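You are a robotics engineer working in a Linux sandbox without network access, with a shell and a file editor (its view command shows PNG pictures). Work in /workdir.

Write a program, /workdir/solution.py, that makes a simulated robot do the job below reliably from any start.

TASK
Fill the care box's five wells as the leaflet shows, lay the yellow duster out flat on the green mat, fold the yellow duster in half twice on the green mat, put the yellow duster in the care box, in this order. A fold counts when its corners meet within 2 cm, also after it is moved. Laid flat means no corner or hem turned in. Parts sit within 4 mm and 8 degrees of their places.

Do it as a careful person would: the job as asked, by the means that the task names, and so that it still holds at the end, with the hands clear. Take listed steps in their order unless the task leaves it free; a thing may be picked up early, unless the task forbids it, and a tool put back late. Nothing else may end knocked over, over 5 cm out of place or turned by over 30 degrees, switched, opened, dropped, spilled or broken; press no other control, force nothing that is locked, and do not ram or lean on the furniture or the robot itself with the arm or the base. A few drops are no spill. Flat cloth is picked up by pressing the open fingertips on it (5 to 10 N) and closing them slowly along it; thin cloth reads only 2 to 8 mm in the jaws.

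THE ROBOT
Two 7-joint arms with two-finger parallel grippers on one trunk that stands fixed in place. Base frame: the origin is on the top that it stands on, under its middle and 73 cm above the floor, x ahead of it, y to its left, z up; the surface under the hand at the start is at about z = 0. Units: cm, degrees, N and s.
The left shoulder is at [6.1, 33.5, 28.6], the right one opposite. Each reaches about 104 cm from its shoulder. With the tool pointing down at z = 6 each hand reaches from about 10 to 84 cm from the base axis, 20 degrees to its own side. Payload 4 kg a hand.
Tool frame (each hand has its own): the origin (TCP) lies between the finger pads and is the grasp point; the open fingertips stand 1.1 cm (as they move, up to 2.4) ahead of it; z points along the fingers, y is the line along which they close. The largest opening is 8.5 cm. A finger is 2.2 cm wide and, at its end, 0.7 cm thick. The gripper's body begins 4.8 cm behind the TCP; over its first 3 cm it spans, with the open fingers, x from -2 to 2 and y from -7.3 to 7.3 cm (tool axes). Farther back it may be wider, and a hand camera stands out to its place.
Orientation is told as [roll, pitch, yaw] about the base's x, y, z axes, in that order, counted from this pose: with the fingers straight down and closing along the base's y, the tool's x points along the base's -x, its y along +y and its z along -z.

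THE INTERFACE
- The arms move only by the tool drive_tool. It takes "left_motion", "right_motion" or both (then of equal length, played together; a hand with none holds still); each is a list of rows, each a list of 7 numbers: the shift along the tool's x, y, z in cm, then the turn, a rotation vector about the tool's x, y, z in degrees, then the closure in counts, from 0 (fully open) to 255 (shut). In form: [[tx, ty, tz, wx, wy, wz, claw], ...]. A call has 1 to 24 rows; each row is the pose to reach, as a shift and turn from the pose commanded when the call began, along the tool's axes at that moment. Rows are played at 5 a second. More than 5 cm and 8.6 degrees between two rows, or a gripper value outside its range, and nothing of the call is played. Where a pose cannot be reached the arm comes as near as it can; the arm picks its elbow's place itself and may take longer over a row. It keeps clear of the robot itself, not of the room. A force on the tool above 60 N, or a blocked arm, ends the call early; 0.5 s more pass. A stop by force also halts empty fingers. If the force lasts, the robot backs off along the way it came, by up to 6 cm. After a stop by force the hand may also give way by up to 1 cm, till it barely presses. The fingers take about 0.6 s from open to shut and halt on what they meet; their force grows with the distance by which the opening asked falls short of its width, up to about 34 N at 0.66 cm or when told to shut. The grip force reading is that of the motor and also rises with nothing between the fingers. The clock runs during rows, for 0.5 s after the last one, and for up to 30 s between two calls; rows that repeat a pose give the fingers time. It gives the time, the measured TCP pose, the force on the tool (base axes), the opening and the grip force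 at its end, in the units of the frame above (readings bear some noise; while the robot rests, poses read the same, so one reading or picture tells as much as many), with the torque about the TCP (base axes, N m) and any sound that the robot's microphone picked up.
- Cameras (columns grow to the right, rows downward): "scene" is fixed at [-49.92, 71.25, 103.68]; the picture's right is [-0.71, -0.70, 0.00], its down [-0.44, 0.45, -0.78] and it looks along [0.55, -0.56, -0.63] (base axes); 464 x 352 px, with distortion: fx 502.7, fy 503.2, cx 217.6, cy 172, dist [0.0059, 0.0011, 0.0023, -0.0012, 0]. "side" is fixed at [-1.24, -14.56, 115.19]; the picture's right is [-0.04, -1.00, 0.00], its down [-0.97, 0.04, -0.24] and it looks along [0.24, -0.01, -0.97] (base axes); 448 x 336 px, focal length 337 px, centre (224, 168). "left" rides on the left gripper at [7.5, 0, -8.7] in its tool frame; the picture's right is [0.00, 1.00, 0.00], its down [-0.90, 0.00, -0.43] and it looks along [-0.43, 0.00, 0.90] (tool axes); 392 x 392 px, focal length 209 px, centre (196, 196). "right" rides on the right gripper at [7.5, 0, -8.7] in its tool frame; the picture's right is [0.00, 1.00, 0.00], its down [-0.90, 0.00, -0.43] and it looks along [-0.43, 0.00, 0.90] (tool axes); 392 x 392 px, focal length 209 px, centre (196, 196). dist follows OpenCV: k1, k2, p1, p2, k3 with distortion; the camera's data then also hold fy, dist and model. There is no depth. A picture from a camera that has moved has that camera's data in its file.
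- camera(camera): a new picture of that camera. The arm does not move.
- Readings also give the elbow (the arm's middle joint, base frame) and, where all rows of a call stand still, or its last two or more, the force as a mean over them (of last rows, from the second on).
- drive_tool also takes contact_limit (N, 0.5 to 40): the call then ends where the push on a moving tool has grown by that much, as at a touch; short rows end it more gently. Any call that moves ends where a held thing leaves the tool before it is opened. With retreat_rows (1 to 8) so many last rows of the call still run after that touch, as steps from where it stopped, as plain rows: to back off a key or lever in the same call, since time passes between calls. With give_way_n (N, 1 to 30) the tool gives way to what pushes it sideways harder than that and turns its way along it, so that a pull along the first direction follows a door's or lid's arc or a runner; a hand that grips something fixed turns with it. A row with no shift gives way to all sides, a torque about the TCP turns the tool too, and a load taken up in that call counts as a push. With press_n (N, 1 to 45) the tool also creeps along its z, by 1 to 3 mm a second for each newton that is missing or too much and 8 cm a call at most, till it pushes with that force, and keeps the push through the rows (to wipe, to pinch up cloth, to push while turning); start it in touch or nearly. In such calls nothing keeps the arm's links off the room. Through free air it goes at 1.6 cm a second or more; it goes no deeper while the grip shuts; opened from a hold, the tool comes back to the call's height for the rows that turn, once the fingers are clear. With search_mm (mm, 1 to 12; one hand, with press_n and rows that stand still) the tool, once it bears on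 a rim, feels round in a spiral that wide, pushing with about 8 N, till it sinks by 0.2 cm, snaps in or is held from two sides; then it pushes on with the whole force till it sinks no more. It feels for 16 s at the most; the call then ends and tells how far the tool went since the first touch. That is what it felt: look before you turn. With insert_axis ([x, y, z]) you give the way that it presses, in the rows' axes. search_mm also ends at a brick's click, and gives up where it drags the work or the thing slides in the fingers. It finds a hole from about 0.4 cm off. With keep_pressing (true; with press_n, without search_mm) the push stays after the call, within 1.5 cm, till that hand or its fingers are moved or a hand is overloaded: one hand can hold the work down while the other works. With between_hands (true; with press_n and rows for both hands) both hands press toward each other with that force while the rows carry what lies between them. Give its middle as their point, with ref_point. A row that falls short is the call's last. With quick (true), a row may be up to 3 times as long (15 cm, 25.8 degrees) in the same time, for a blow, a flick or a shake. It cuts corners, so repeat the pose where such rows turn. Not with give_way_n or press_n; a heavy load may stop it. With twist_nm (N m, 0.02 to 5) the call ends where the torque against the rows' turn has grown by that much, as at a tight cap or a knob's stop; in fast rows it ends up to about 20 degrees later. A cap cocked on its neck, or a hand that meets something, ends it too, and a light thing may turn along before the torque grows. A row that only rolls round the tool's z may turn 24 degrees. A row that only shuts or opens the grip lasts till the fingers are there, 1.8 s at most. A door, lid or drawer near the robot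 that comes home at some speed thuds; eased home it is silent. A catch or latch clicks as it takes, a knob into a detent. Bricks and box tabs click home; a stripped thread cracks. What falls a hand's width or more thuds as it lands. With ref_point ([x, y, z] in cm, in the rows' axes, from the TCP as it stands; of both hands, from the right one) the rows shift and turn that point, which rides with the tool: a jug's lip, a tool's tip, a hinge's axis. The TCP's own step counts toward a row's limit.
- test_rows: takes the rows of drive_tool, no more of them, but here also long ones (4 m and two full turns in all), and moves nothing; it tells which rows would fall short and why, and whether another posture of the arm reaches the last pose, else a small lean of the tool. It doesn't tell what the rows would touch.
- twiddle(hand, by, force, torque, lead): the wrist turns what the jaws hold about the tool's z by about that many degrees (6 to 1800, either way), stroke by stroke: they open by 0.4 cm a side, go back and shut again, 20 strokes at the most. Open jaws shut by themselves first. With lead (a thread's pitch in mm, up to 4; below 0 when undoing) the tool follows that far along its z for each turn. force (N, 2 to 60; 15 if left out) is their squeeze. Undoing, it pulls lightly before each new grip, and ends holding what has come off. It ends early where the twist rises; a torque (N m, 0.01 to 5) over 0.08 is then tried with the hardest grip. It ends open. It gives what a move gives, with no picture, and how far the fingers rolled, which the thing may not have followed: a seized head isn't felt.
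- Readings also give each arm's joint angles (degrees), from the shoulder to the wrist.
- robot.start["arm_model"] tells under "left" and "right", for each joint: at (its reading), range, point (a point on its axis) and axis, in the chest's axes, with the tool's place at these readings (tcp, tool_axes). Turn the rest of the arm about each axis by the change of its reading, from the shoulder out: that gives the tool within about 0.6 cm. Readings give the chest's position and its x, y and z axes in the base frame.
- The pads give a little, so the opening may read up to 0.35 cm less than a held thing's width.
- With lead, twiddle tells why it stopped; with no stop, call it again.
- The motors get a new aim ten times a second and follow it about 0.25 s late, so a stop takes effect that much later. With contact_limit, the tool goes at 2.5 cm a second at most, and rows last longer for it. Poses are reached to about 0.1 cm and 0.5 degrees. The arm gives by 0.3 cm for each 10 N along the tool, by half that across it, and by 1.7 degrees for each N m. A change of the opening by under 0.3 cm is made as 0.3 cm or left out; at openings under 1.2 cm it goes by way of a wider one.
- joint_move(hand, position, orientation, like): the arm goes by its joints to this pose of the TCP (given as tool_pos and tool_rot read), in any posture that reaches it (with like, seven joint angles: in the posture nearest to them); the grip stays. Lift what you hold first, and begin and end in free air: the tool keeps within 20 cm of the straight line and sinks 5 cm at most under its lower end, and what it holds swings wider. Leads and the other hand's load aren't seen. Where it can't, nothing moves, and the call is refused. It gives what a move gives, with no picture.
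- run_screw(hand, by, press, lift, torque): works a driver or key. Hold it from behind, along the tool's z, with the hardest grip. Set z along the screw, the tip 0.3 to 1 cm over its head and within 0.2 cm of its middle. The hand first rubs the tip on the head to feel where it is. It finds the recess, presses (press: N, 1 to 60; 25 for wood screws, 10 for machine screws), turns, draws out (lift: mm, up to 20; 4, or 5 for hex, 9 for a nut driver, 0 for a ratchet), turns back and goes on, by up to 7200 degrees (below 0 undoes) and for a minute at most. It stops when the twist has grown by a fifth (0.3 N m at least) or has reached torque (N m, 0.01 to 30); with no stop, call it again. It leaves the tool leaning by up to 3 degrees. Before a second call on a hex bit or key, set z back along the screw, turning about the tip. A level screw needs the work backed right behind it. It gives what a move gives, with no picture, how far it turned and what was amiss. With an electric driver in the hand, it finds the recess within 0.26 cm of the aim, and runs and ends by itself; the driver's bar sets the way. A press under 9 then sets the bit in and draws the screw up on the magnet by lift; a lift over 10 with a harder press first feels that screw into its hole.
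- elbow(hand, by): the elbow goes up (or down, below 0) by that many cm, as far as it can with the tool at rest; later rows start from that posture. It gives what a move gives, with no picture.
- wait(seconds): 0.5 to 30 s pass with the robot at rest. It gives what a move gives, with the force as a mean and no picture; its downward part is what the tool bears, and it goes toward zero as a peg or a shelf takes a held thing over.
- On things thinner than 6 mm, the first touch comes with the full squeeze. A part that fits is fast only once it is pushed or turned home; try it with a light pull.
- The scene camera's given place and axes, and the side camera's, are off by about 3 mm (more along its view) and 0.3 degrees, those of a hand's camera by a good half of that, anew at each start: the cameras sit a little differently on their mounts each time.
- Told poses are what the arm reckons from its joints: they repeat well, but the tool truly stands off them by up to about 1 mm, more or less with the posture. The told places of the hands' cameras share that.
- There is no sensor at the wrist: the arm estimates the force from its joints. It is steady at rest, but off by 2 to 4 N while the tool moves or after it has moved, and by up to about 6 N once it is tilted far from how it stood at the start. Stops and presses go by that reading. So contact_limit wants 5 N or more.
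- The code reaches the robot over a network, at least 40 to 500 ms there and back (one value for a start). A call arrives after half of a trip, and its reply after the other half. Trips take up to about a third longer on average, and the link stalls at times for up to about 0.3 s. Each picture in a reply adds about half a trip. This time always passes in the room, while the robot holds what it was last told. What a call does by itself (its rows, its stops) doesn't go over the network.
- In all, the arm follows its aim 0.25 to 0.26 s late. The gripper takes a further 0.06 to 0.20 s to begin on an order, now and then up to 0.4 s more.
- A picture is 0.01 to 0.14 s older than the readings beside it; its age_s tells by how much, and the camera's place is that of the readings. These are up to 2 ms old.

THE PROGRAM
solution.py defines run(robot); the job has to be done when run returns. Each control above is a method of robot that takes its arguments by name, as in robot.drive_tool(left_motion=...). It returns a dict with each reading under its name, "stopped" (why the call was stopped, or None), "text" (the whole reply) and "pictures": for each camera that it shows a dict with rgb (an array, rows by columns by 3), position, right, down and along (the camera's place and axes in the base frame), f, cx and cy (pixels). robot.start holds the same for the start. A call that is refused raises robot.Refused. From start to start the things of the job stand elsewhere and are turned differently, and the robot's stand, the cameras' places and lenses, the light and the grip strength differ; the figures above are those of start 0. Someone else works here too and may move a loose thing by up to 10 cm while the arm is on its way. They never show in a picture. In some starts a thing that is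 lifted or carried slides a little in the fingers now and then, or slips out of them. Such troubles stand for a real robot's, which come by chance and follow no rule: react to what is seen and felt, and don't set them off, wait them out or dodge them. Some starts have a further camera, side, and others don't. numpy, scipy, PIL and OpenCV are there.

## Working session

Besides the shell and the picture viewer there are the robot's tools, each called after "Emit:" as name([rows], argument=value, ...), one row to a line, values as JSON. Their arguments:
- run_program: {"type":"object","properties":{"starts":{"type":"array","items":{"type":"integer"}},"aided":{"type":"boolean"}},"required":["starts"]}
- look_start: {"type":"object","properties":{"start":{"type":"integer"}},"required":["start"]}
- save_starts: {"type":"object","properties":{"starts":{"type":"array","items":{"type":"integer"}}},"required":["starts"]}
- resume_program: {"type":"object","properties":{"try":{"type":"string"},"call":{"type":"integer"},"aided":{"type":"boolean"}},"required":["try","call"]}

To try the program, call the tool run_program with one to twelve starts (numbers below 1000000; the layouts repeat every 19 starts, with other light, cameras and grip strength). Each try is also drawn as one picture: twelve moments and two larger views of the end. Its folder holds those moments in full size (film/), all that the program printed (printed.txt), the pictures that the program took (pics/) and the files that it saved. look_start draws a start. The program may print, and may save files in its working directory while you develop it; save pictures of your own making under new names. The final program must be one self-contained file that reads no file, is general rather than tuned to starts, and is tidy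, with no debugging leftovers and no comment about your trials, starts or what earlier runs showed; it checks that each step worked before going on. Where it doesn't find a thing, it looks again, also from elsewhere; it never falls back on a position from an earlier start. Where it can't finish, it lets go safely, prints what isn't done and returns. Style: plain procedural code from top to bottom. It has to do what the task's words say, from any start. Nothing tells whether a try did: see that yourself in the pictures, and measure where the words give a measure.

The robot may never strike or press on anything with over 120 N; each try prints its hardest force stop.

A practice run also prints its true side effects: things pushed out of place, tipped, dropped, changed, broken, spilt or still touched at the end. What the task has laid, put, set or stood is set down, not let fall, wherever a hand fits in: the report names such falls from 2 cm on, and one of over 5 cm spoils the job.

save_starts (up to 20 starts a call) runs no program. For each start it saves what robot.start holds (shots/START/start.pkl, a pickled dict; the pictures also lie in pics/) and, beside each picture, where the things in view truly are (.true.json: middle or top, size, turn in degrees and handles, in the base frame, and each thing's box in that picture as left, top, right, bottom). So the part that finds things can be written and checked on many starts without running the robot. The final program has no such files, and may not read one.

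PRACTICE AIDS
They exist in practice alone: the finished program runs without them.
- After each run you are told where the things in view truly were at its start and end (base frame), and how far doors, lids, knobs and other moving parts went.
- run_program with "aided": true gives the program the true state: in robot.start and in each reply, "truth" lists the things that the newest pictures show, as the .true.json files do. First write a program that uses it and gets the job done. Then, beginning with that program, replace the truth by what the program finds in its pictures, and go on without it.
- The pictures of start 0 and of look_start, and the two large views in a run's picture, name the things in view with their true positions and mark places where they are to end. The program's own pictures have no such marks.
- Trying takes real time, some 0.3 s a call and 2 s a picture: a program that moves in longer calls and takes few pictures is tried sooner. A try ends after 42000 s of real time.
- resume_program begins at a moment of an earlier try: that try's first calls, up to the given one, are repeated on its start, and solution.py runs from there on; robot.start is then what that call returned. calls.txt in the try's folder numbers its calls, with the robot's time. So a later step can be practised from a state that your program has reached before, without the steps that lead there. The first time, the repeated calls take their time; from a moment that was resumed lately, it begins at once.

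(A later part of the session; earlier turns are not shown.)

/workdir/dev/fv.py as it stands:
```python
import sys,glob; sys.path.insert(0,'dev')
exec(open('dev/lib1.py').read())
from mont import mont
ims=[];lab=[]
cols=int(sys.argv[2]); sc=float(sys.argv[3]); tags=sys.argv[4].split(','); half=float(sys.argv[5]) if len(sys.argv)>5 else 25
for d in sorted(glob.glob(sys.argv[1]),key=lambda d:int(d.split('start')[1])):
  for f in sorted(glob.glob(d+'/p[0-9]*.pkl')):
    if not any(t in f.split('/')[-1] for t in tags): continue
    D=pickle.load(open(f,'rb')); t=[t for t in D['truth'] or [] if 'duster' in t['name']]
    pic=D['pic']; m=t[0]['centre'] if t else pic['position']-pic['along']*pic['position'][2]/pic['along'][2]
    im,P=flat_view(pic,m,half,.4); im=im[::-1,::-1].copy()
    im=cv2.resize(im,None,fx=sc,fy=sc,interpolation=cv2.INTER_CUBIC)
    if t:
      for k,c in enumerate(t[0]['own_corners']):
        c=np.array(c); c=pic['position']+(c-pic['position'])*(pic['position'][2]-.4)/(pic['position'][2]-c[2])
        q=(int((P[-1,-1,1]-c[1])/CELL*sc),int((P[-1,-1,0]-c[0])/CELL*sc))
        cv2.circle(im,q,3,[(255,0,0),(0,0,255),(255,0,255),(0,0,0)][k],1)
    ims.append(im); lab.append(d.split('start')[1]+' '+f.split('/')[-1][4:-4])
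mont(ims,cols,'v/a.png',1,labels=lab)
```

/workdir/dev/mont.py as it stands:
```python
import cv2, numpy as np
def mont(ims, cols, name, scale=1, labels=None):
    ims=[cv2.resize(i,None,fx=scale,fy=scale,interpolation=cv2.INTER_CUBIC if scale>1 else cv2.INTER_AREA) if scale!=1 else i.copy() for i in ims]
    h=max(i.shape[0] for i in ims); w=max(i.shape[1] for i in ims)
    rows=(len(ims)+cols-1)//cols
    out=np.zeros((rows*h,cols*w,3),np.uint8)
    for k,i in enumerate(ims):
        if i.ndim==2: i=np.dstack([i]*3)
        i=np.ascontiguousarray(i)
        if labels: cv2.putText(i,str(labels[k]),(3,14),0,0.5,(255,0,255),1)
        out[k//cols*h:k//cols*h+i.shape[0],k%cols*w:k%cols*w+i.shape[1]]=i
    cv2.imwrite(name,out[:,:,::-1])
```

View /workdir/v/a.png

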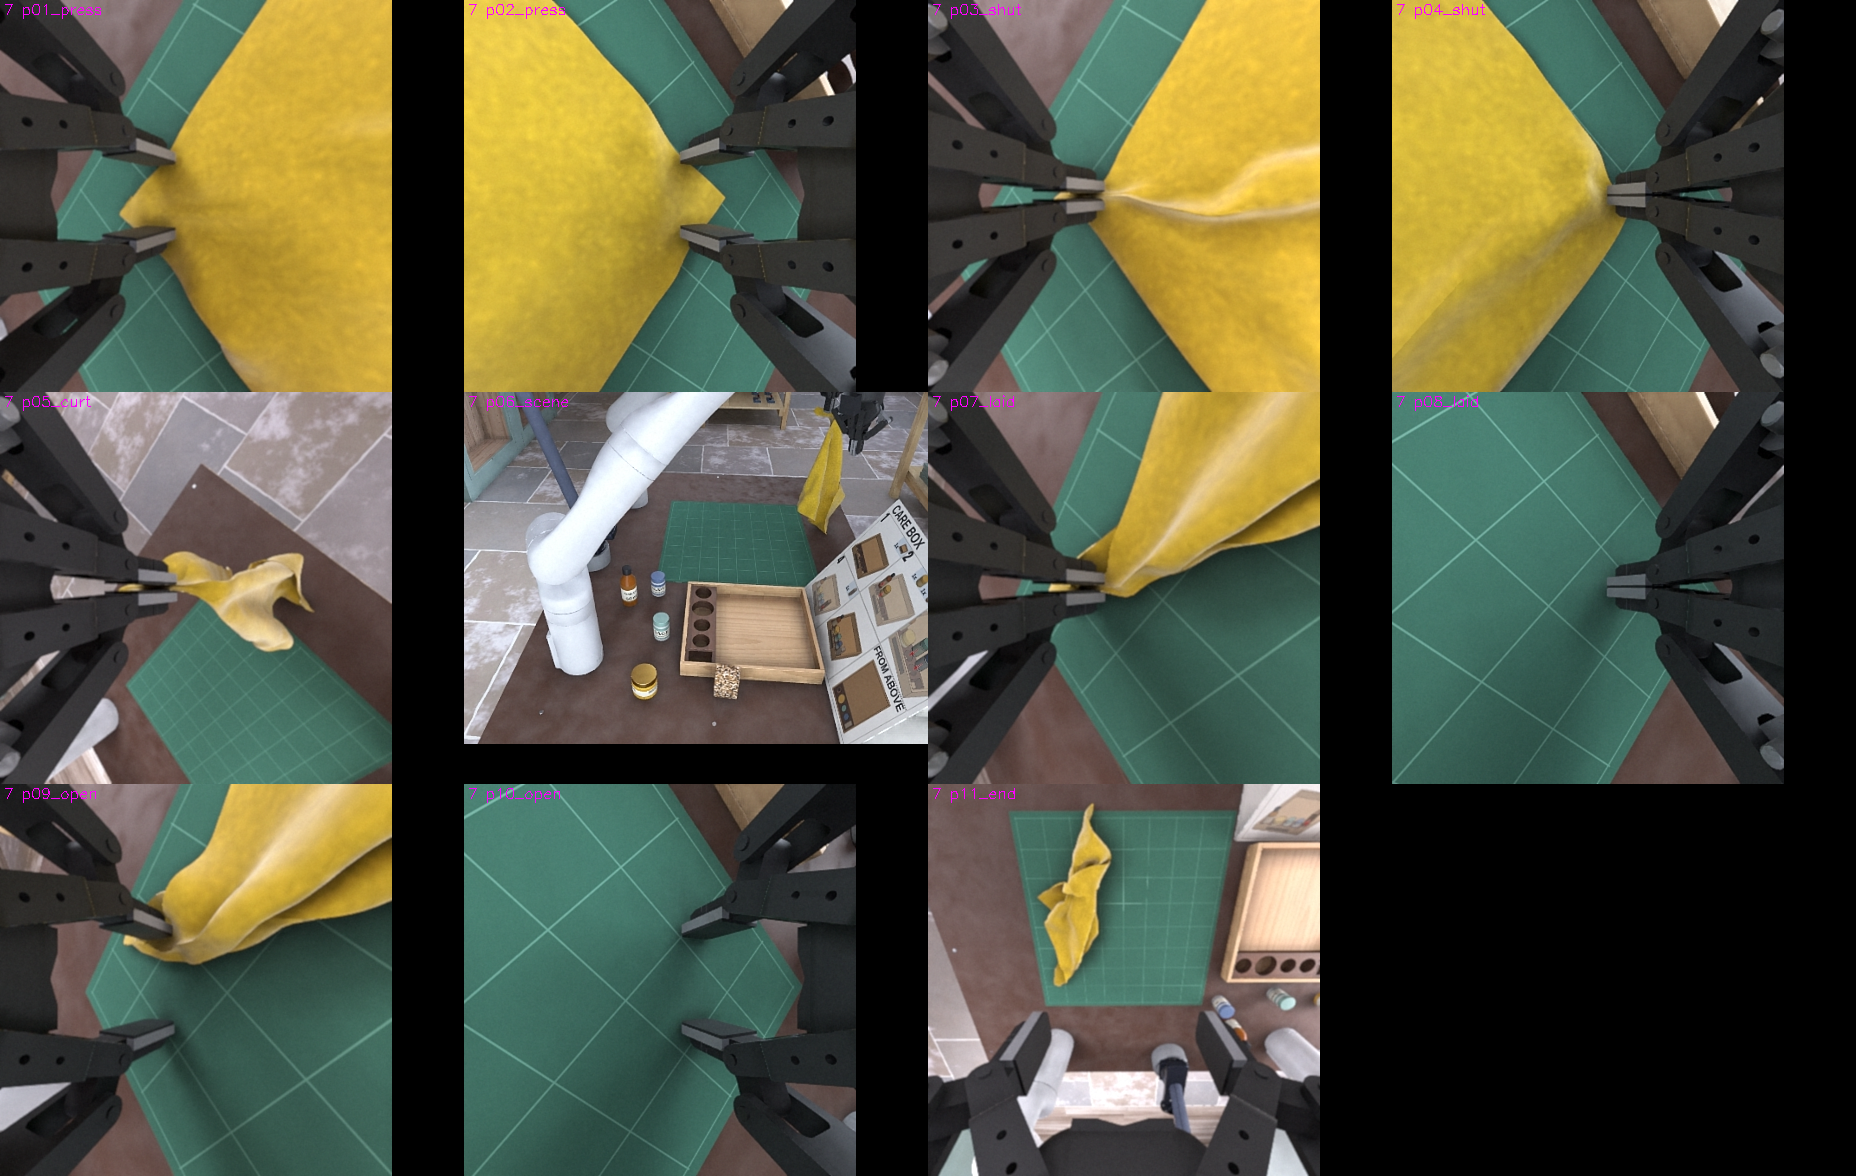

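```bash
cd /workdir; for d in runs/006*; do echo $d; grep -E "pinch (left|right)|STOPPED" $d/log.txt | sed -e 's/ q \[.*//' | cut -c1-150; done | head -130; python3 dev/fv.py 'runs/006*' 6 1.2 spread1,spread2
```

```text
runs/006_start0
[ 22.6| 134|6] pinch left [48.9, 41.18, 2.87] F [-0.4, -0.5, 7.6] gap 0.77 gf 30.0
[ 46.1| 435|13] pinch left [34.37, 1.48, 2.75] F [1.0, 0.7, 5.3] gap 0.27 gf 33.5
[ 76.5| 788|20] pinch left [44.3, 27.11, 2.76] F [-0.8, 0.8, 7.7] gap 0.27 gf 33.5
[ 76.5| 788|20] pinch right [39.64, -2.45, 3.01] F [1.2, 2.5, 6.9] gap 0.71 gf 8.0
[ 78.1| 814|21] STOPPED stopped in row 3 (right hand): the held thing left the tool; the commanded pose is now the measured one
[ 99.3|1010|28] pinch left [54.1, 21.7, 2.61] F [-1.0, 2.9, 7.4] gap 0.24 gf 33.6
[ 99.3|1010|28] pinch right [37.35, -0.18, 2.77] F [-0.9, 1.9, 7.2] gap 0.24 gf 33.9
runs/006_start1
[ 27.0| 223|6] pinch left [41.78, 42.7, 2.96] F [-0.7, 2.3, 7.4] gap 0.68 gf 5.7
[ 48.1| 480|13] pinch left [34.0, 16.08, 2.82] F [0.1, 3.2, 6.7] gap 0.16 gf 16.1
[ 77.3| 813|21] pinch left [43.5, 29.55, 2.69] F [-3.3, 2.3, 7.1] gap 0.31 gf 5.9
[ 77.3| 813|21] pinch right [41.23, -3.85, 2.83] F [-1.0, -0.9, 7.7] gap 0.23 gf 21.9
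[102.0|1161|29] pinch left [51.76, 31.26, 2.86] F [-1.5, 3.0, 7.0] gap 0.81 gf 4.4
[102.0|1161|29] pinch right [36.59, 10.63, 2.78] F [0.0, -1.4, 6.5] gap 0.29 gf 6.6
[103.2|1180|30] STOPPED stopped in row 3 (left hand): the held thing left the tool; the commanded pose is now the measured one
runs/006_start11
[ 31.8| 189|6] pinch left [30.28, 59.78, 2.81] F [-2.1, -0.5, 6.8] gap 0.6 gf 4.8
[ 56.5| 433|13] pinch left [29.13, 21.42, 2.84] F [-0.4, 1.0, 7.2] gap 0.6 gf 5.5
[ 91.8| 828|21] pinch left [39.06, 47.77, 2.63] F [-1.1, -0.7, 6.8] gap 0.2 gf 34.9
[ 91.8| 828|21] pinch right [41.06, 18.83, 3.02] F [-0.3, -1.3, 7.2] gap 0.6 gf 6.9
[112.9|1056|29] pinch left [25.97, 28.41, 2.94] F [-1.5, -2.6, 9.7] gap 0.12 gf 34.8
[112.9|1056|29] pinch right [38.44, 9.12, 2.9] F [-2.5, 2.0, 7.1] gap 0.24 gf 35.2
[115.1|1090|30] STOPPED stopped in row 9 (left hand): the held thing left the tool; the commanded pose is now the measured one
runs/006_start13
[ 25.8| 214|6] pinch left [38.17, 54.75, 3.0] F [0.0, 2.5, 6.9] gap 0.76 gf 13.0
[ 49.1| 519|13] pinch left [36.98, 15.2, 2.85] F [1.5, 0.2, 6.5] gap 0.2 gf 35.7
[ 73.4| 789|20] pinch left [39.28, 36.11, 2.65] F [0.2, -1.2, 6.7] gap 1.12 gf 33.4
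[ 73.4| 789|20] pinch right [36.17, 11.05, 3.1] F [-0.3, -0.8, 7.6] gap 0.92 gf 31.6
[101.2|1173|28] pinch left [47.77, 28.84, 2.63] F [3.2, 0.9, 6.9] gap 1.16 gf 34.7
[101.2|1173|28] pinch right [37.7, 5.24, 2.92] F [-0.3, 0.5, 6.8] gap 0.6 gf 5.5
runs/006_start17
[ 24.1| 134|6] pinch left [40.47, 52.18, 3.01] F [0.1, 1.4, 7.3] gap 0.6 gf 23.8
[ 45.5| 430|13] pinch left [37.9, 18.0, 3.01] F [-0.6, 0.1, 6.7] gap 0.32 gf 31.5
[ 74.2| 777|20] pinch left [44.53, 36.43, 3.03] F [1.1, 0.7, 5.7] gap 0.36 gf 33.4
[ 74.2| 777|20] pinch right [43.1, 11.83, 2.78] F [-1.6, -1.0, 7.7] gap 0.32 gf 5.1
[ 96.7|1044|28] pinch left [44.78, 31.14, 3.02] F [1.5, 0.4, 5.2] gap 0.32 gf 33.6
[ 96.7|1044|28] pinch right [51.25, 5.41, 2.71] F [-1.9, -1.1, 7.0] gap 0.24 gf 30.9
runs/006_start2
[ 29.4| 205|6] pinch left [45.8, 59.8, 2.65] F [-0.6, -2.4, 6.9] gap 0.52 gf 6.2
[ 49.9| 424|13] pinch left [31.47, 22.63, 2.76] F [0.4, -2.1, 7.6] gap 0.28 gf 39.8
[ 78.9| 713|21] pinch left [43.93, 42.39, 2.77] F [-0.8, -4.0, 7.3] gap 0.28 gf 40.5
[ 78.9| 713|21] pinch right [46.88, 12.83, 2.84] F [-3.0, -2.6, 7.3] gap 0.52 gf 4.6
[100.6| 933|29] pinch left [53.08, 36.83, 2.77] F [-0.2, -0.8, 7.5] gap 0.28 gf 39.8
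[100.6| 933|29] pinch right [51.36, 7.33, 2.78] F [-1.5, -2.0, 7.5] gap 0.36 gf 40.0
runs/006_start3
[ 30.8| 200|6] pinch left [41.69, 64.92, 2.81] F [-0.9, -0.7, 6.4] gap 0.59 gf 5.7
[ 50.7| 403|13] pinch left [34.84, 18.71, 2.93] F [0.3, -0.3, 6.7] gap 0.92 gf 40.9
[ 80.0| 707|20] pinch left [44.77, 41.59, 2.76] F [-1.0, -3.5, 7.0] gap 0.76 gf 30.1
[ 80.0| 707|20] pinch right [43.15, 16.05, 2.82] F [0.0, 2.0, 7.2] gap 0.56 gf 4.4
[ 99.1| 884|28] pinch left [38.02, 42.54, 2.77] F [-2.8, -3.1, 6.8] gap 0.2 gf 44.1
[ 99.1| 884|28] pinch right [28.37, 16.81, 2.74] F [0.7, 0.2, 7.6] gap 0.0 gf 28.7
runs/006_start4
[ 26.4| 147|6] pinch left [41.34, 62.32, 2.91] F [-1.8, 0.4, 6.8] gap 0.52 gf 29.3
[ 52.8| 484|13] pinch left [36.51, 28.84, 2.87] F [-0.9, 0.9, 6.6] gap 0.29 gf 10.1
[ 77.9| 730|21] STOPPED stopped in row 5 (left hand): the held thing left the tool; the commanded pose is now the measured one
[ 77.9| 730|21] pinch left [44.56, 52.0, 2.62] F [-1.3, 2.3, 0.3] gap 2.64 gf 0.0
[ 77.9| 730|21] pinch right [32.46, 24.42, 2.83] F [0.8, 0.5, 0.0] gap 2.68 gf 0.4
[106.9|1067|29] pinch left [25.73, 52.41, 2.76] F [0.1, 0.3, 7.6] gap 1.16 gf 42.2
[106.9|1067|29] pinch right [53.0, 47.15, 2.62] F [-2.0, -3.2, 6.7] gap 0.23 gf 41.7
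runs/006_start5
[ 32.2| 219|6] pinch left [47.25, 67.39, 2.81] F [-0.5, 2.0, 6.8] gap 0.77 gf 5.2
[ 55.1| 454|13] pinch left [30.82, 20.2, 2.62] F [-0.7, 1.1, 5.7] gap 0.29 gf 27.4
[ 81.7| 700|21] STOPPED stopped in row 5 (left hand): the held thing left the tool; the commanded pose is now the measured one
[ 81.7| 701|21] pinch left [44.39, 51.5, 2.59] F [0.2, -1.6, 0.4] gap 2.75 gf 0.0
[ 81.7| 701|21] pinch right [42.12, 24.05, 2.8] F [-0.8, -1.5, 1.3] gap 2.69 gf 0.7
[104.7| 850|29] pinch left [47.7, 32.01, 2.86] F [-1.1, -0.4, 6.3] gap 0.08 gf 30.9
[104.7| 850|29] pinch right [26.51, 21.59, 2.83] F [0.3, -1.9, 7.0] gap 0.24 gf 25.3
[107.8| 894|30] STOPPED stopped in row 12 (left hand): the held thing left the tool; the commanded pose is now the measured one
runs/006_start6
[ 27.6| 206|6] pinch left [37.12, 52.24, 2.82] F [2.2, -0.3, 7.3] gap 0.73 gf 10.6
[ 56.7| 517|13] pinch left [36.94, 10.21, 2.72] F [1.2, 2.5, 7.0] gap 0.73 gf 16.6
[ 81.7| 750|20] STOPPED stopped in row 5 (left hand): the held thing left the tool; the commanded pose is now the measured one
[ 81.7| 750|20] pinch left [45.34, 32.83, 2.54] F [0.3, -0.7, -0.7] gap 2.61 gf 0.2
[ 81.7| 750|20] pinch right [38.22, 4.43, 3.0] F [-0.2, 0.5, 2.4] gap 2.48 gf 0.8
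[111.1| 997|28] pinch left [41.97, 32.03, 2.89] F [1.5, -0.8, 7.1] gap 0.63 gf 3.8
[111.1| 997|28] pinch right [38.48, 4.31, 2.95] F [-0.5, 1.4, 7.0] gap 0.23 gf 33.9
runs/006_start7
[ 25.0| 191|6] pinch left [42.77, 50.4, 2.88] F [2.0, -0.5, 6.4] gap 0.48 gf 5.4
[ 46.4| 430|13] pinch left [26.95, 3.17, 2.76] F [-0.9, 1.1, 6.7] gap 0.24 gf 26.4
[ 76.2| 764|21] pinch left [43.66, 31.72, 2.61] F [-1.8, -1.5, 8.5] gap 0.33 gf 26.7
[ 76.2| 764|21] pinch right [32.66, 12.19, 2.79] F [0.5, -1.3, 7.1] gap 0.48 gf 2.8
[ 96.4|1005|29] pinch left [31.93, 26.62, 2.79] F [0.7, -2.8, 7.5] gap 0.21 gf 26.6
[ 96.4|1005|29] pinch right [33.17, -0.1, 2.77] F [0.1, 2.4, 7.3] gap 0.24 gf 26.3
runs/006_start9
[ 30.6| 229|6] pinch left [36.58, 65.67, 3.3] F [-0.3, -0.1, 7.0] gap 0.73 gf 15.4
[ 52.5| 529|13] pinch left [35.55, 21.19, 2.73] F [-1.7, 1.9, 8.6] gap 0.24 gf 42.3
[ 75.9| 793|21] pinch left [40.12, 45.77, 2.75] F [-1.5, -0.1, 7.0] gap 0.27 gf 41.8
[ 75.9| 793|21] pinch right [27.2, 22.69, 2.85] F [-0.4, 0.5, 8.0] gap 0.27 gf 41.7
[ 96.5|1046|29] pinch left [28.73, 33.71, 2.83] F [-1.0, 0.0, 7.7] gap 0.0 gf 33.4
[ 96.5|1046|29] pinch right [33.07, 8.91, 2.79] F [-0.6, 1.4, 8.0] gap 0.24 gf 41.6
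```

View /workdir/v/a.png

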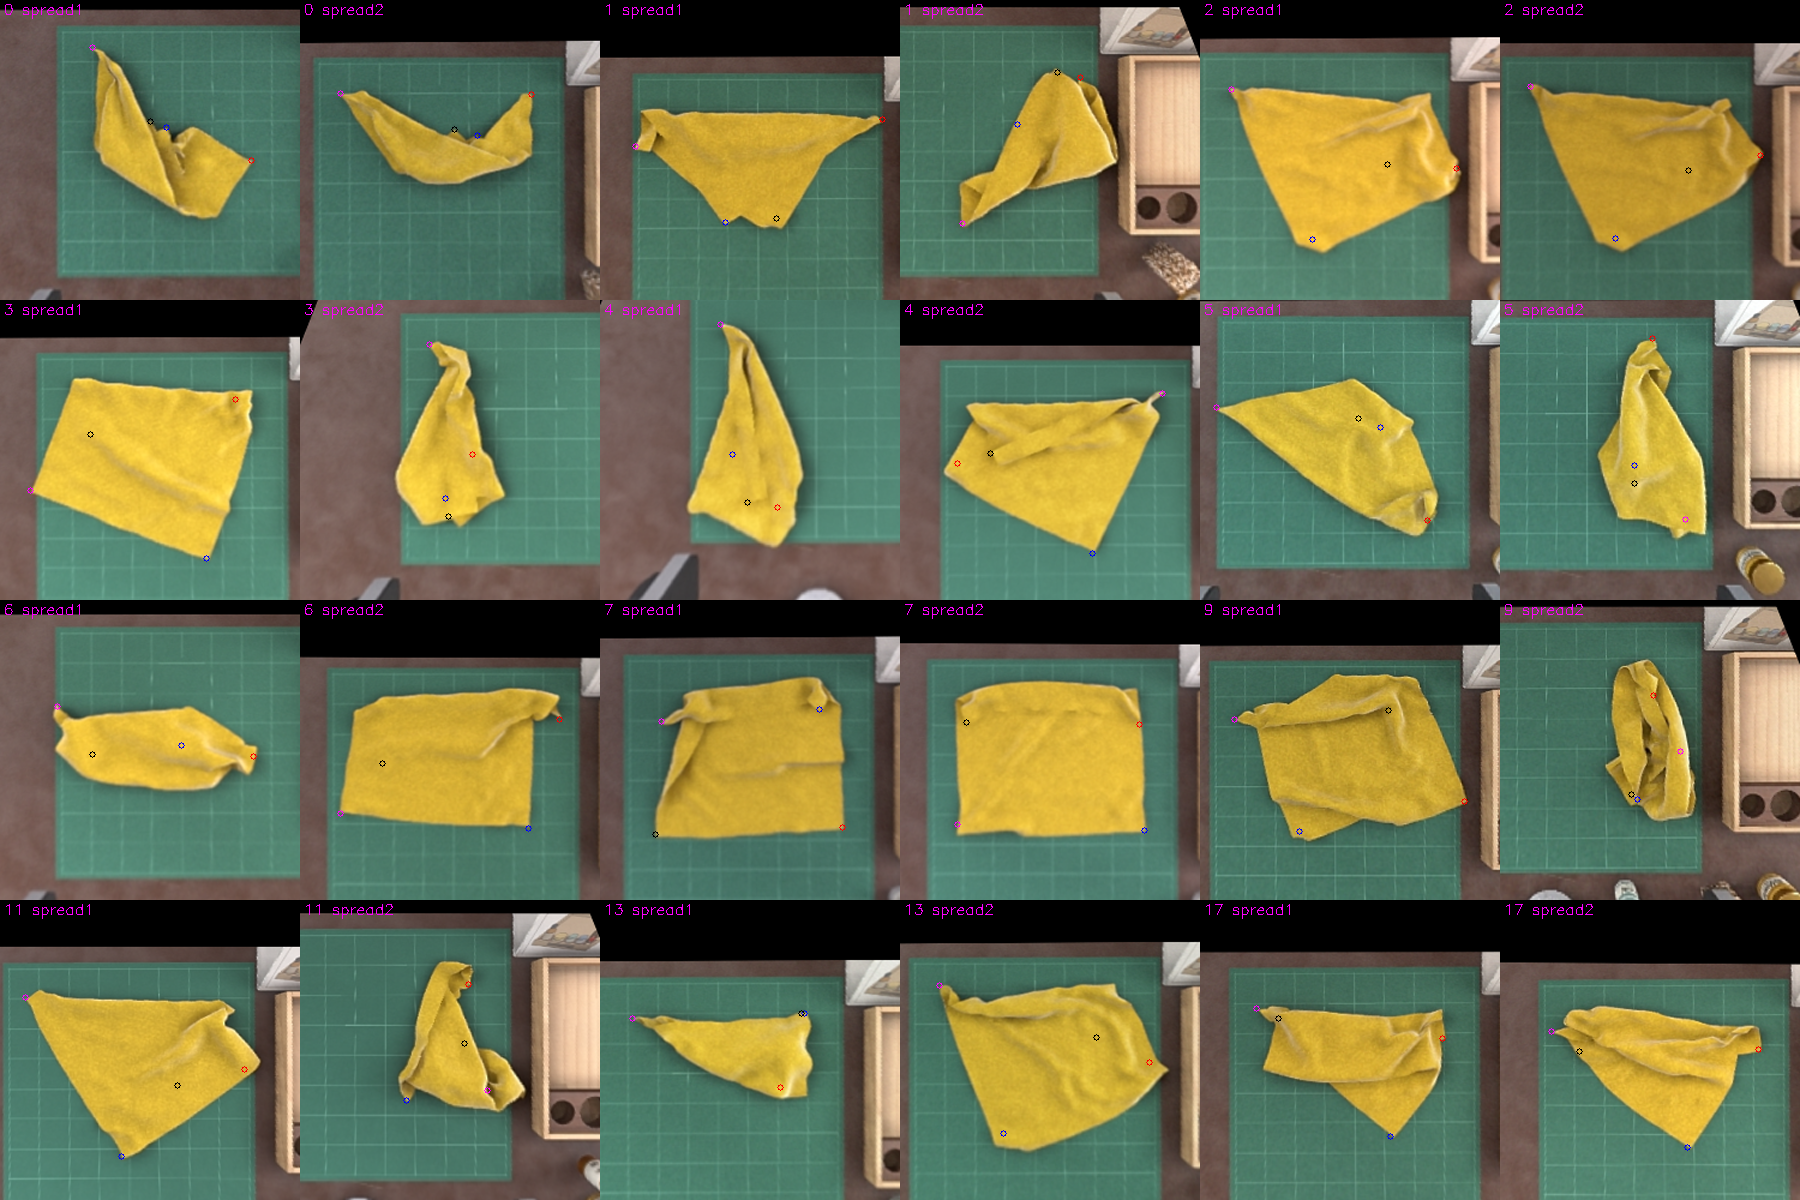

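```bash
cd /workdir; python3 -c "
import pickle,json
s=pickle.load(open('shots/0/start.pkl','rb'))
for h in ('left','right'):
    m=s['arm_model'][h]
    print(h,m if not isinstance(m,dict) else {k:(v if k!='joints' else [(j['range']) for j in v]) for k,v in m.items()})
print(s['text'][:1500])
"; grep -h -B1 "area" runs/006*/log.txt | python3 -c "
import sys,re
L=sys.stdin.read().split('\n')
for a,b in zip(L,L[1:]):
    if 'duster' in a and 'area' in b:
        o=float(a.split(',')[-1].strip(') ')); A=float(re.search(r'area (\d+)',b).group(1))
        if o>.55: print(o,A,round(A/o),round((A/o)**.5,1))
"; cat dev/kin.py
```

```text
left {'at': [7.08, 21.88, -30.74, 87.32, 11.45, 73.93, 140.8], 'range': [[-175.0, 175.0], [-126.0, 126.0], [-175.0, 175.0], [2.0, 145.0], [-175.0, 175.0], [-117.0, 117.0], [-175.0, 175.0]], 'point': [[6.0, 33.0, -12.83], [6.07, 33.53, 0.0], [13.92, 33.2, 19.53], [21.34, 31.73, 39.17], [36.5, 18.57, 33.53], [44.38, 12.12, 30.6], [44.37, 12.11, 13.85]], 'axis': [[0.0, 0.0, -1.0], [0.1233, 0.9924, 0.0], [0.3698, -0.046, 0.928], [0.5767, 0.7945, -0.1905], [0.745, -0.6071, -0.2766], [0.6318, 0.7752, 0.0003], [0.0003, 0.0001, -1.0]], 'slides': [False, False, False, False, False, False, False], 'tcp': [44.38, 12.11, -0.35], 'tool_axes': [[-1.0, -0.0003, -0.0003], [-0.0003, 1.0, 0.0001], [0.0003, 0.0001, -1.0]]}
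right {'at': [-42.35, 33.82, -82.46, 86.56, 33.54, 88.65, 140.51], 'range': [[-175.0, 175.0], [-126.0, 126.0], [-175.0, 175.0], [2.0, 145.0], [-175.0, 175.0], [-117.0, 117.0], [-175.0, 175.0]], 'point': [[6.0, -33.0, -12.83], [5.64, -33.4, 0.0], [13.86, -41.76, 17.48], [22.18, -49.23, 35.31], [37.94, -35.57, 35.18], [46.1, -28.82, 34.94], [46.1, -28.81, 18.19]], 'axis': [[0.0, 0.0, 1.0], [0.6737, 0.739, 0.0], [-0.4113, 0.375, -0.8308], [-0.5203, 0.6518, 0.5518], [-0.7718, -0.6355, 0.0231], [-0.6357, 0.7719, -0.0007], [-0.0009, 0.0002, 1.0]], 'slides': [False, False, False, False, False, False, False], 'tcp': [46.12, -28.81, 3.99], 'tool_axes': [[-1.0, 0.0003, -0.0009], [0.0003, 1.0, -0.0002], [0.0009, -0.0002, -1.0]]}
clock: 0.0
left_tool_pos: [44.35, 12.13, 28.21]
left_tool_rot: [0.0, 0.0, 0.0]
left_wrist_force: [0.0, 0.0, 0.0]
left_ft_torque: [0.0, 0.0, 0.0]
left_finger_gap: 8.52
left_grip_force: 0.1
left_joint angles: [7.1, 21.9, -30.7, 87.3, 11.4, 73.9, 140.8]
left_elbow: [21.3, 31.72, 67.8]
right_tool_pos: [46.13, -28.79, 32.57]
right_tool_rot: [0.0, 0.0, 0.0]
right_wrist_force: [0.0, 0.0, 0.0]
right_ft_torque: [0.0, 0.0, 0.0]
right_finger_gap: 8.52
right_grip_force: 0.0
right_joint angles: [-42.4, 33.8, -82.5, 86.6, 33.5, 88.6, 140.5]
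right_elbow: [22.18, -49.2, 63.9]
chest position: [0.01, 0.0, 28.57]
chest axes: [[1.0, 0.0004, 0.0], [-0.0004, 1.0, 0.0], [0.0, 0.0, 1.0]]
0.64 621.0 970 31.1
0.71 697.0 982 31.3
0.56 529.0 945 30.7
0.69 678.0 983 31.3
0.66 645.0 977 31.3
0.77 749.0 973 31.2
0.6 576.0 960 31.0
0.66 650.0 985 31.4
0.72 690.0 958 31.0
0.76 743.0 978 31.3
0.72 701.0 974 31.2
import pickle, numpy as np
from scipy.spatial.transform import Rotation as Rot
np.set_printoptions(precision=2, suppress=True, linewidth=200)
def fk(m, q):
    R=np.eye(3); t=np.zeros(3); P=[];A=[]
    for a,p,ax,qq in zip(m['at'],m['point'],m['axis'],q):
        p=np.array(p); ax=np.array(ax)/np.linalg.norm(ax)
        P.append(R@p+t); A.append(R@ax)
        r=Rot.from_rotvec(ax*np.radians(qq-a)).as_matrix()
        t=t+R@(p-r@p); R=R@r
    return R@np.array(m['tcp'])+t, R@np.array(m['tool_axes']).T, np.array(P), np.array(A)
if __name__=='__main__':
  for s in (0,5):
    d=pickle.load(open(f'shots/{s}/start.pkl','rb'))
    for h in ('left','right'):
        p,R,P,A=fk(d['arm_model'][h],np.zeros(7)); print(h,p,'\n',R,'\n',np.hstack([P,A]))
  for s in range(19):
    d=pickle.load(open(f'shots/{s}/start.pkl','rb'))
    print(s,d['left_joint angles'],d['right_joint angles'],d['left_tool_rot'],d['right_tool_rot'])
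```

```bash
cd /workdir; for s in 7 2 4 0; do grep -E " q \[" runs/006_start$s/log.txt | sed -e 's/F \[[^]]*\]//' | cut -c1-140; echo; done
```

```text
[ 25.0| 191|6] pinch left [42.77, 50.4, 2.88]  gap 0.48 gf 5.4 q [-24  38   2 114  -3  28   2]
[ 29.4| 254|7]  left [20.77, 10.6, 47.16]  gap 0.24 gf 27.1 q [ 12  -6 -37  81  -4 103 -49]
[ 34.1| 325|8]  left [60.89, 10.39, 3.24]  gap 0.24 gf 26.6 q [ 11  57 -23  72  23  56 -38]
[ 46.4| 430|13] pinch left [26.95, 3.17, 2.76]  gap 0.24 gf 26.4 q [  42   38  -18  122   28   25 -101]
[ 53.2| 521|15]  left [33.98, -6.39, 47.04]  gap 0.24 gf 26.5 q [ 28  29 -59  49  29 106  33]
[ 58.0| 587|16]  left [44.46, 31.82, 2.96]  gap 0.24 gf 26.8 q [-28  46 -43 117  51  38  56]
[ 76.2| 764|21] pinch left [43.66, 31.72, 2.61]  gap 0.33 gf 26.7 q [-26  45 -40 119  51  36  54]
[ 76.2| 764|21] pinch right [32.66, 12.19, 2.79]  gap 0.48 gf 2.8 q [ 54  48  -8  90   8  42 -90]
[ 79.7| 820|22]  left [21.4, 24.99, 36.19]  gap 0.33 gf 26.3 q [-58 -34 -36 111 -20  98  95]
[ 79.7| 820|22]  right [22.8, 2.12, 36.06]  gap 0.21 gf 26.7 q [ 49  12 -19  84   3  85 -59]
[ 83.6| 882|24]  left [51.79, 24.93, 3.03]  gap 0.33 gf 26.7 q [-140  -55 -124  101  -55   56  110]
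[ 83.6| 882|24]  right [53.27, 2.32, 3.67]  gap 0.21 gf 26.7 q [ 31  54 -12  73  12  53 -35]
[ 96.4|1005|29] pinch left [31.93, 26.62, 2.79]  gap 0.21 gf 26.6 q [-129  -44 -123  136  -64   38  106]
[ 96.4|1005|29] pinch right [33.17, -0.1, 2.77]  gap 0.24 gf 26.3 q [ 38  41 -17 110  21  32 -21]
[ 99.2|1046|30]  left [21.91, 26.86, 36.13]  gap 0.21 gf 26.3 q [-60 -33 -36 111 -18  96  77]
[ 99.2|1046|30]  right [22.01, 0.04, 36.0]  gap 0.24 gf 27.0 q [ 40  10 -29  88   5  85 -23]
[103.1|1109|32]  left [52.36, 26.94, 3.18]  gap 0.21 gf 27.2 q [-143  -54 -126  100  -53   55   90]
[103.1|1109|32]  right [52.42, -0.19, 3.06]  gap 0.24 gf 27.0 q [ 26  54 -17  78  18  51  -2]

[ 29.4| 205|6] pinch left [45.8, 59.8, 2.65]  gap 0.52 gf 6.2 q [-31  44   4 100  -5  36   5]
[ 33.9| 276|7]  left [20.9, 20.6, 47.11]  gap 0.32 gf 40.2 q [ -3 -20 -22  90  -9 105 -21]
[ 38.7| 352|8]  left [60.9, 20.58, 3.0]  gap 0.32 gf 39.8 q [  3  53 -18  80  18  50 -26]
[ 49.9| 424|13] pinch left [31.47, 22.63, 2.76]  gap 0.28 gf 39.8 q [ 13  32 -11 137  25  13 -49]
[ 56.4| 499|15]  left [34.25, 3.48, 47.09]  gap 0.24 gf 39.6 q [ 12  19 -54  61  16 104  45]
[ 61.3| 554|16]  left [44.34, 42.06, 2.99]  gap 0.24 gf 40.0 q [-36  43 -33 115  41  34  80]
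[ 78.9| 713|21] pinch left [43.93, 42.39, 2.77]  gap 0.28 gf 40.5 q [-20  38  -8 117  12  26 -58]
[ 78.9| 713|21] pinch right [46.88, 12.83, 2.84]  gap 0.52 gf 4.6 q [ 52  57   7  68  -7  55 -71]
[ 82.2| 753|22]  left [22.15, 38.56, 36.17]  gap 0.28 gf 39.5 q [-32 -20  -7 112  -3  88 -30]
[ 82.2| 753|22]  right [21.92, 8.49, 36.01]  gap 0.2 gf 40.0 q [  73   18    6   74   -2   88 -100]
[ 86.4| 807|24]  left [52.55, 38.59, 3.12]  gap 0.28 gf 39.6 q [-15  44 -11 101  13  37 -59]
[ 86.4| 807|24]  right [52.25, 8.47, 3.06]  gap 0.2 gf 39.6 q [ 45  58   7  64  -7  58 -70]
[100.6| 933|29] pinch left [53.08, 36.83, 2.77]  gap 0.28 gf 39.8 q [-12  44 -11 101  13  36 -62]
[100.6| 933|29] pinch right [51.36, 7.33, 2.78]  gap 0.36 gf 40.0 q [ 45  57   7  68  -7  56 -64]
[104.1| 984|30]  left [22.44, 38.49, 36.19]  gap 0.28 gf 39.9 q [-29 -19  -6 111  -2  88 -34]
[104.1| 984|30]  right [21.41, 8.49, 35.96]  gap 0.32 gf 39.9 q [ 72  18   4  75  -1  88 -94]
[108.4|1052|32]  left [52.87, 38.44, 2.99]  gap 0.28 gf 39.9 q [-13  44 -10 100  11  37 -60]
[108.4|1052|32]  right [52.0, 8.38, 2.85]  gap 0.32 gf 39.9 q [ 44  58   5  65  -5  57 -65]

[ 26.4| 147|6] pinch left [41.34, 62.32, 2.91]  gap 0.52 gf 29.3 q [-42  42  -2 103   2  34  50]
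[ 30.6| 225|7]  left [20.82, 30.32, 46.92]  gap 0.52 gf 30.1 q [-33 -28 -14  95 -11 106  17]
[ 35.4| 309|8]  left [61.09, 30.52, 3.13]  gap 0.52 gf 29.5 q [-12  54 -27  82  29  51 -24]
[ 52.8| 484|13] pinch left [36.51, 28.84, 2.87]  gap 0.29 gf 10.1 q [ -7  34 -19 132  35  19 -36]
[ 59.8| 578|15]  left [34.03, 13.17, 47.04]  gap 0.29 gf 9.3 q [-14  11 -63  70  10 104  59]
[ 65.4| 650|16]  left [44.41, 51.89, 3.24]  gap 0.29 gf 10.4 q [-49  45 -35 109  40  39  95]
[ 77.9| 730|21] pinch left [44.56, 52.0, 2.62]  gap 2.64 gf 0.0 q [-32  41  -9 110  11  30 -62]
[ 77.9| 730|21] pinch right [32.46, 24.42, 2.83]  gap 2.68 gf 0.4 q [ 66  59   3  63  -3  58 -65]
[ 81.1| 771|22]  left [21.23, 48.62, 36.33]  gap 0.2 gf 41.7 q [-49 -13  -2 107  -1  86 -57]
[ 81.1| 771|22]  right [22.71, 18.34, 36.32]  gap 0.0 gf 33.5 q [ 70  33  -3  51   2  96 -48]
[ 85.8| 831|24]  left [51.75, 48.7, 3.33]  gap 0.2 gf 42.0 q [-24  44  -8  98   9  38 -93]
[ 85.8| 831|24]  right [53.21, 18.37, 3.37]  gap 0.0 gf 33.5 q [ 47  70  -2  36   2  74 -23]
[106.9|1067|29] pinch left [25.73, 52.41, 2.76]  gap 1.16 gf 42.2 q [-50  31  -6 138   9  10 -81]
[106.9|1067|29] pinch right [53.0, 47.15, 2.62]  gap 0.23 gf 41.7 q [ 66  82   9  26  16  29 -35]
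[111.2|1150|30]  left [21.51, 47.92, 36.18]  gap 0.33 gf 37.3 q [-53 -13  -6 107  -1  86   8]
[111.2|1150|30]  right [22.73, 19.16, 35.62]  gap 0.23 gf 42.0 q [  74   34    4   49   -2   97 -105]
[115.3|1214|32]  left [51.85, 48.0, 3.75]  gap 0.33 gf 37.7 q [-26  44 -12  97  13  40 -31]
[115.3|1214|32]  right [53.23, 19.03, 3.32]  gap 0.23 gf 42.1 q [ 49  71   4  34  -4  75 -81]

[ 22.6| 134|6] pinch left [48.9, 41.18, 2.87]  gap 0.77 gf 30.0 q [-12  40  -2 108   2  31  24]
[ 27.4| 224|7]  left [20.96, 5.77, 47.23]  gap 0.68 gf 26.2 q [ 25   1 -36  75   0 102 -61]
[ 32.5| 318|8]  left [61.07, 5.47, 3.65]  gap 0.71 gf 28.2 q [ 16  59 -23  65  22  60 -40]
[ 46.1| 435|13] pinch left [34.37, 1.48, 2.75]  gap 0.27 gf 33.5 q [ 32  42 -23 110  28  33 -62]
[ 51.8| 517|14]  left [33.95, -11.47, 46.91]  gap 0.27 gf 33.5 q [ 38  32 -50  42  29 106  33]
[ 57.0| 590|15]  left [44.33, 26.96, 3.03]  gap 0.27 gf 33.8 q [-18  44 -39 116  48  37  51]
[ 76.5| 788|20] pinch left [44.3, 27.11, 2.76]  gap 0.27 gf 33.5 q [  2  38  -9 117  12  26 -93]
[ 76.5| 788|20] pinch right [39.64, -2.45, 3.01]  gap 0.71 gf 8.0 q [ 30  43 -19 104  22  36  59]
[ 78.1| 814|21]  left [43.17, 26.99, 12.57]  gap 0.27 gf 33.5 q [  1  24 -11 114   8  42 -91]
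[ 78.1| 814|21]  right [38.74, -2.65, 12.66]  gap 0.0 gf 27.0 q [ 26  33 -24 101  17  50  62]
[ 83.1| 880|23]  left [53.09, 23.62, 3.33]  gap 0.27 gf 34.0 q [   6   44   -9   99   10   38 -100]
[ 83.1| 880|23]  right [51.98, -6.63, 3.28]  gap 0.0 gf 26.7 q [ 17  50 -22  88  23  47  79]
[ 99.3|1010|28] pinch left [54.1, 21.7, 2.61]  gap 0.24 gf 33.6 q [  1  47 -19  96  22  41 -54]
[ 99.3|1010|28] pinch right [37.35, -0.18, 2.77]  gap 0.24 gf 33.9 q [ 30  45 -24 104  29  37  30]
[103.8|1085|29]  left [22.23, 22.26, 35.98]  gap 0.24 gf 33.7 q [ -6 -18 -25 109  -8  87 -76]
[103.8|1085|29]  right [21.76, -5.36, 36.17]  gap 0.2 gf 34.1 q [ 14   3 -48  94   2  84  76]
[108.7|1170|31]  left [52.66, 22.33, 2.77]  gap 0.24 gf 33.6 q [  1  46 -18  99  21  39 -89]
[108.7|1170|31]  right [52.25, -5.5, 3.2]  gap 0.2 gf 33.8 q [ 14  53 -30  85  31  50  84]
```

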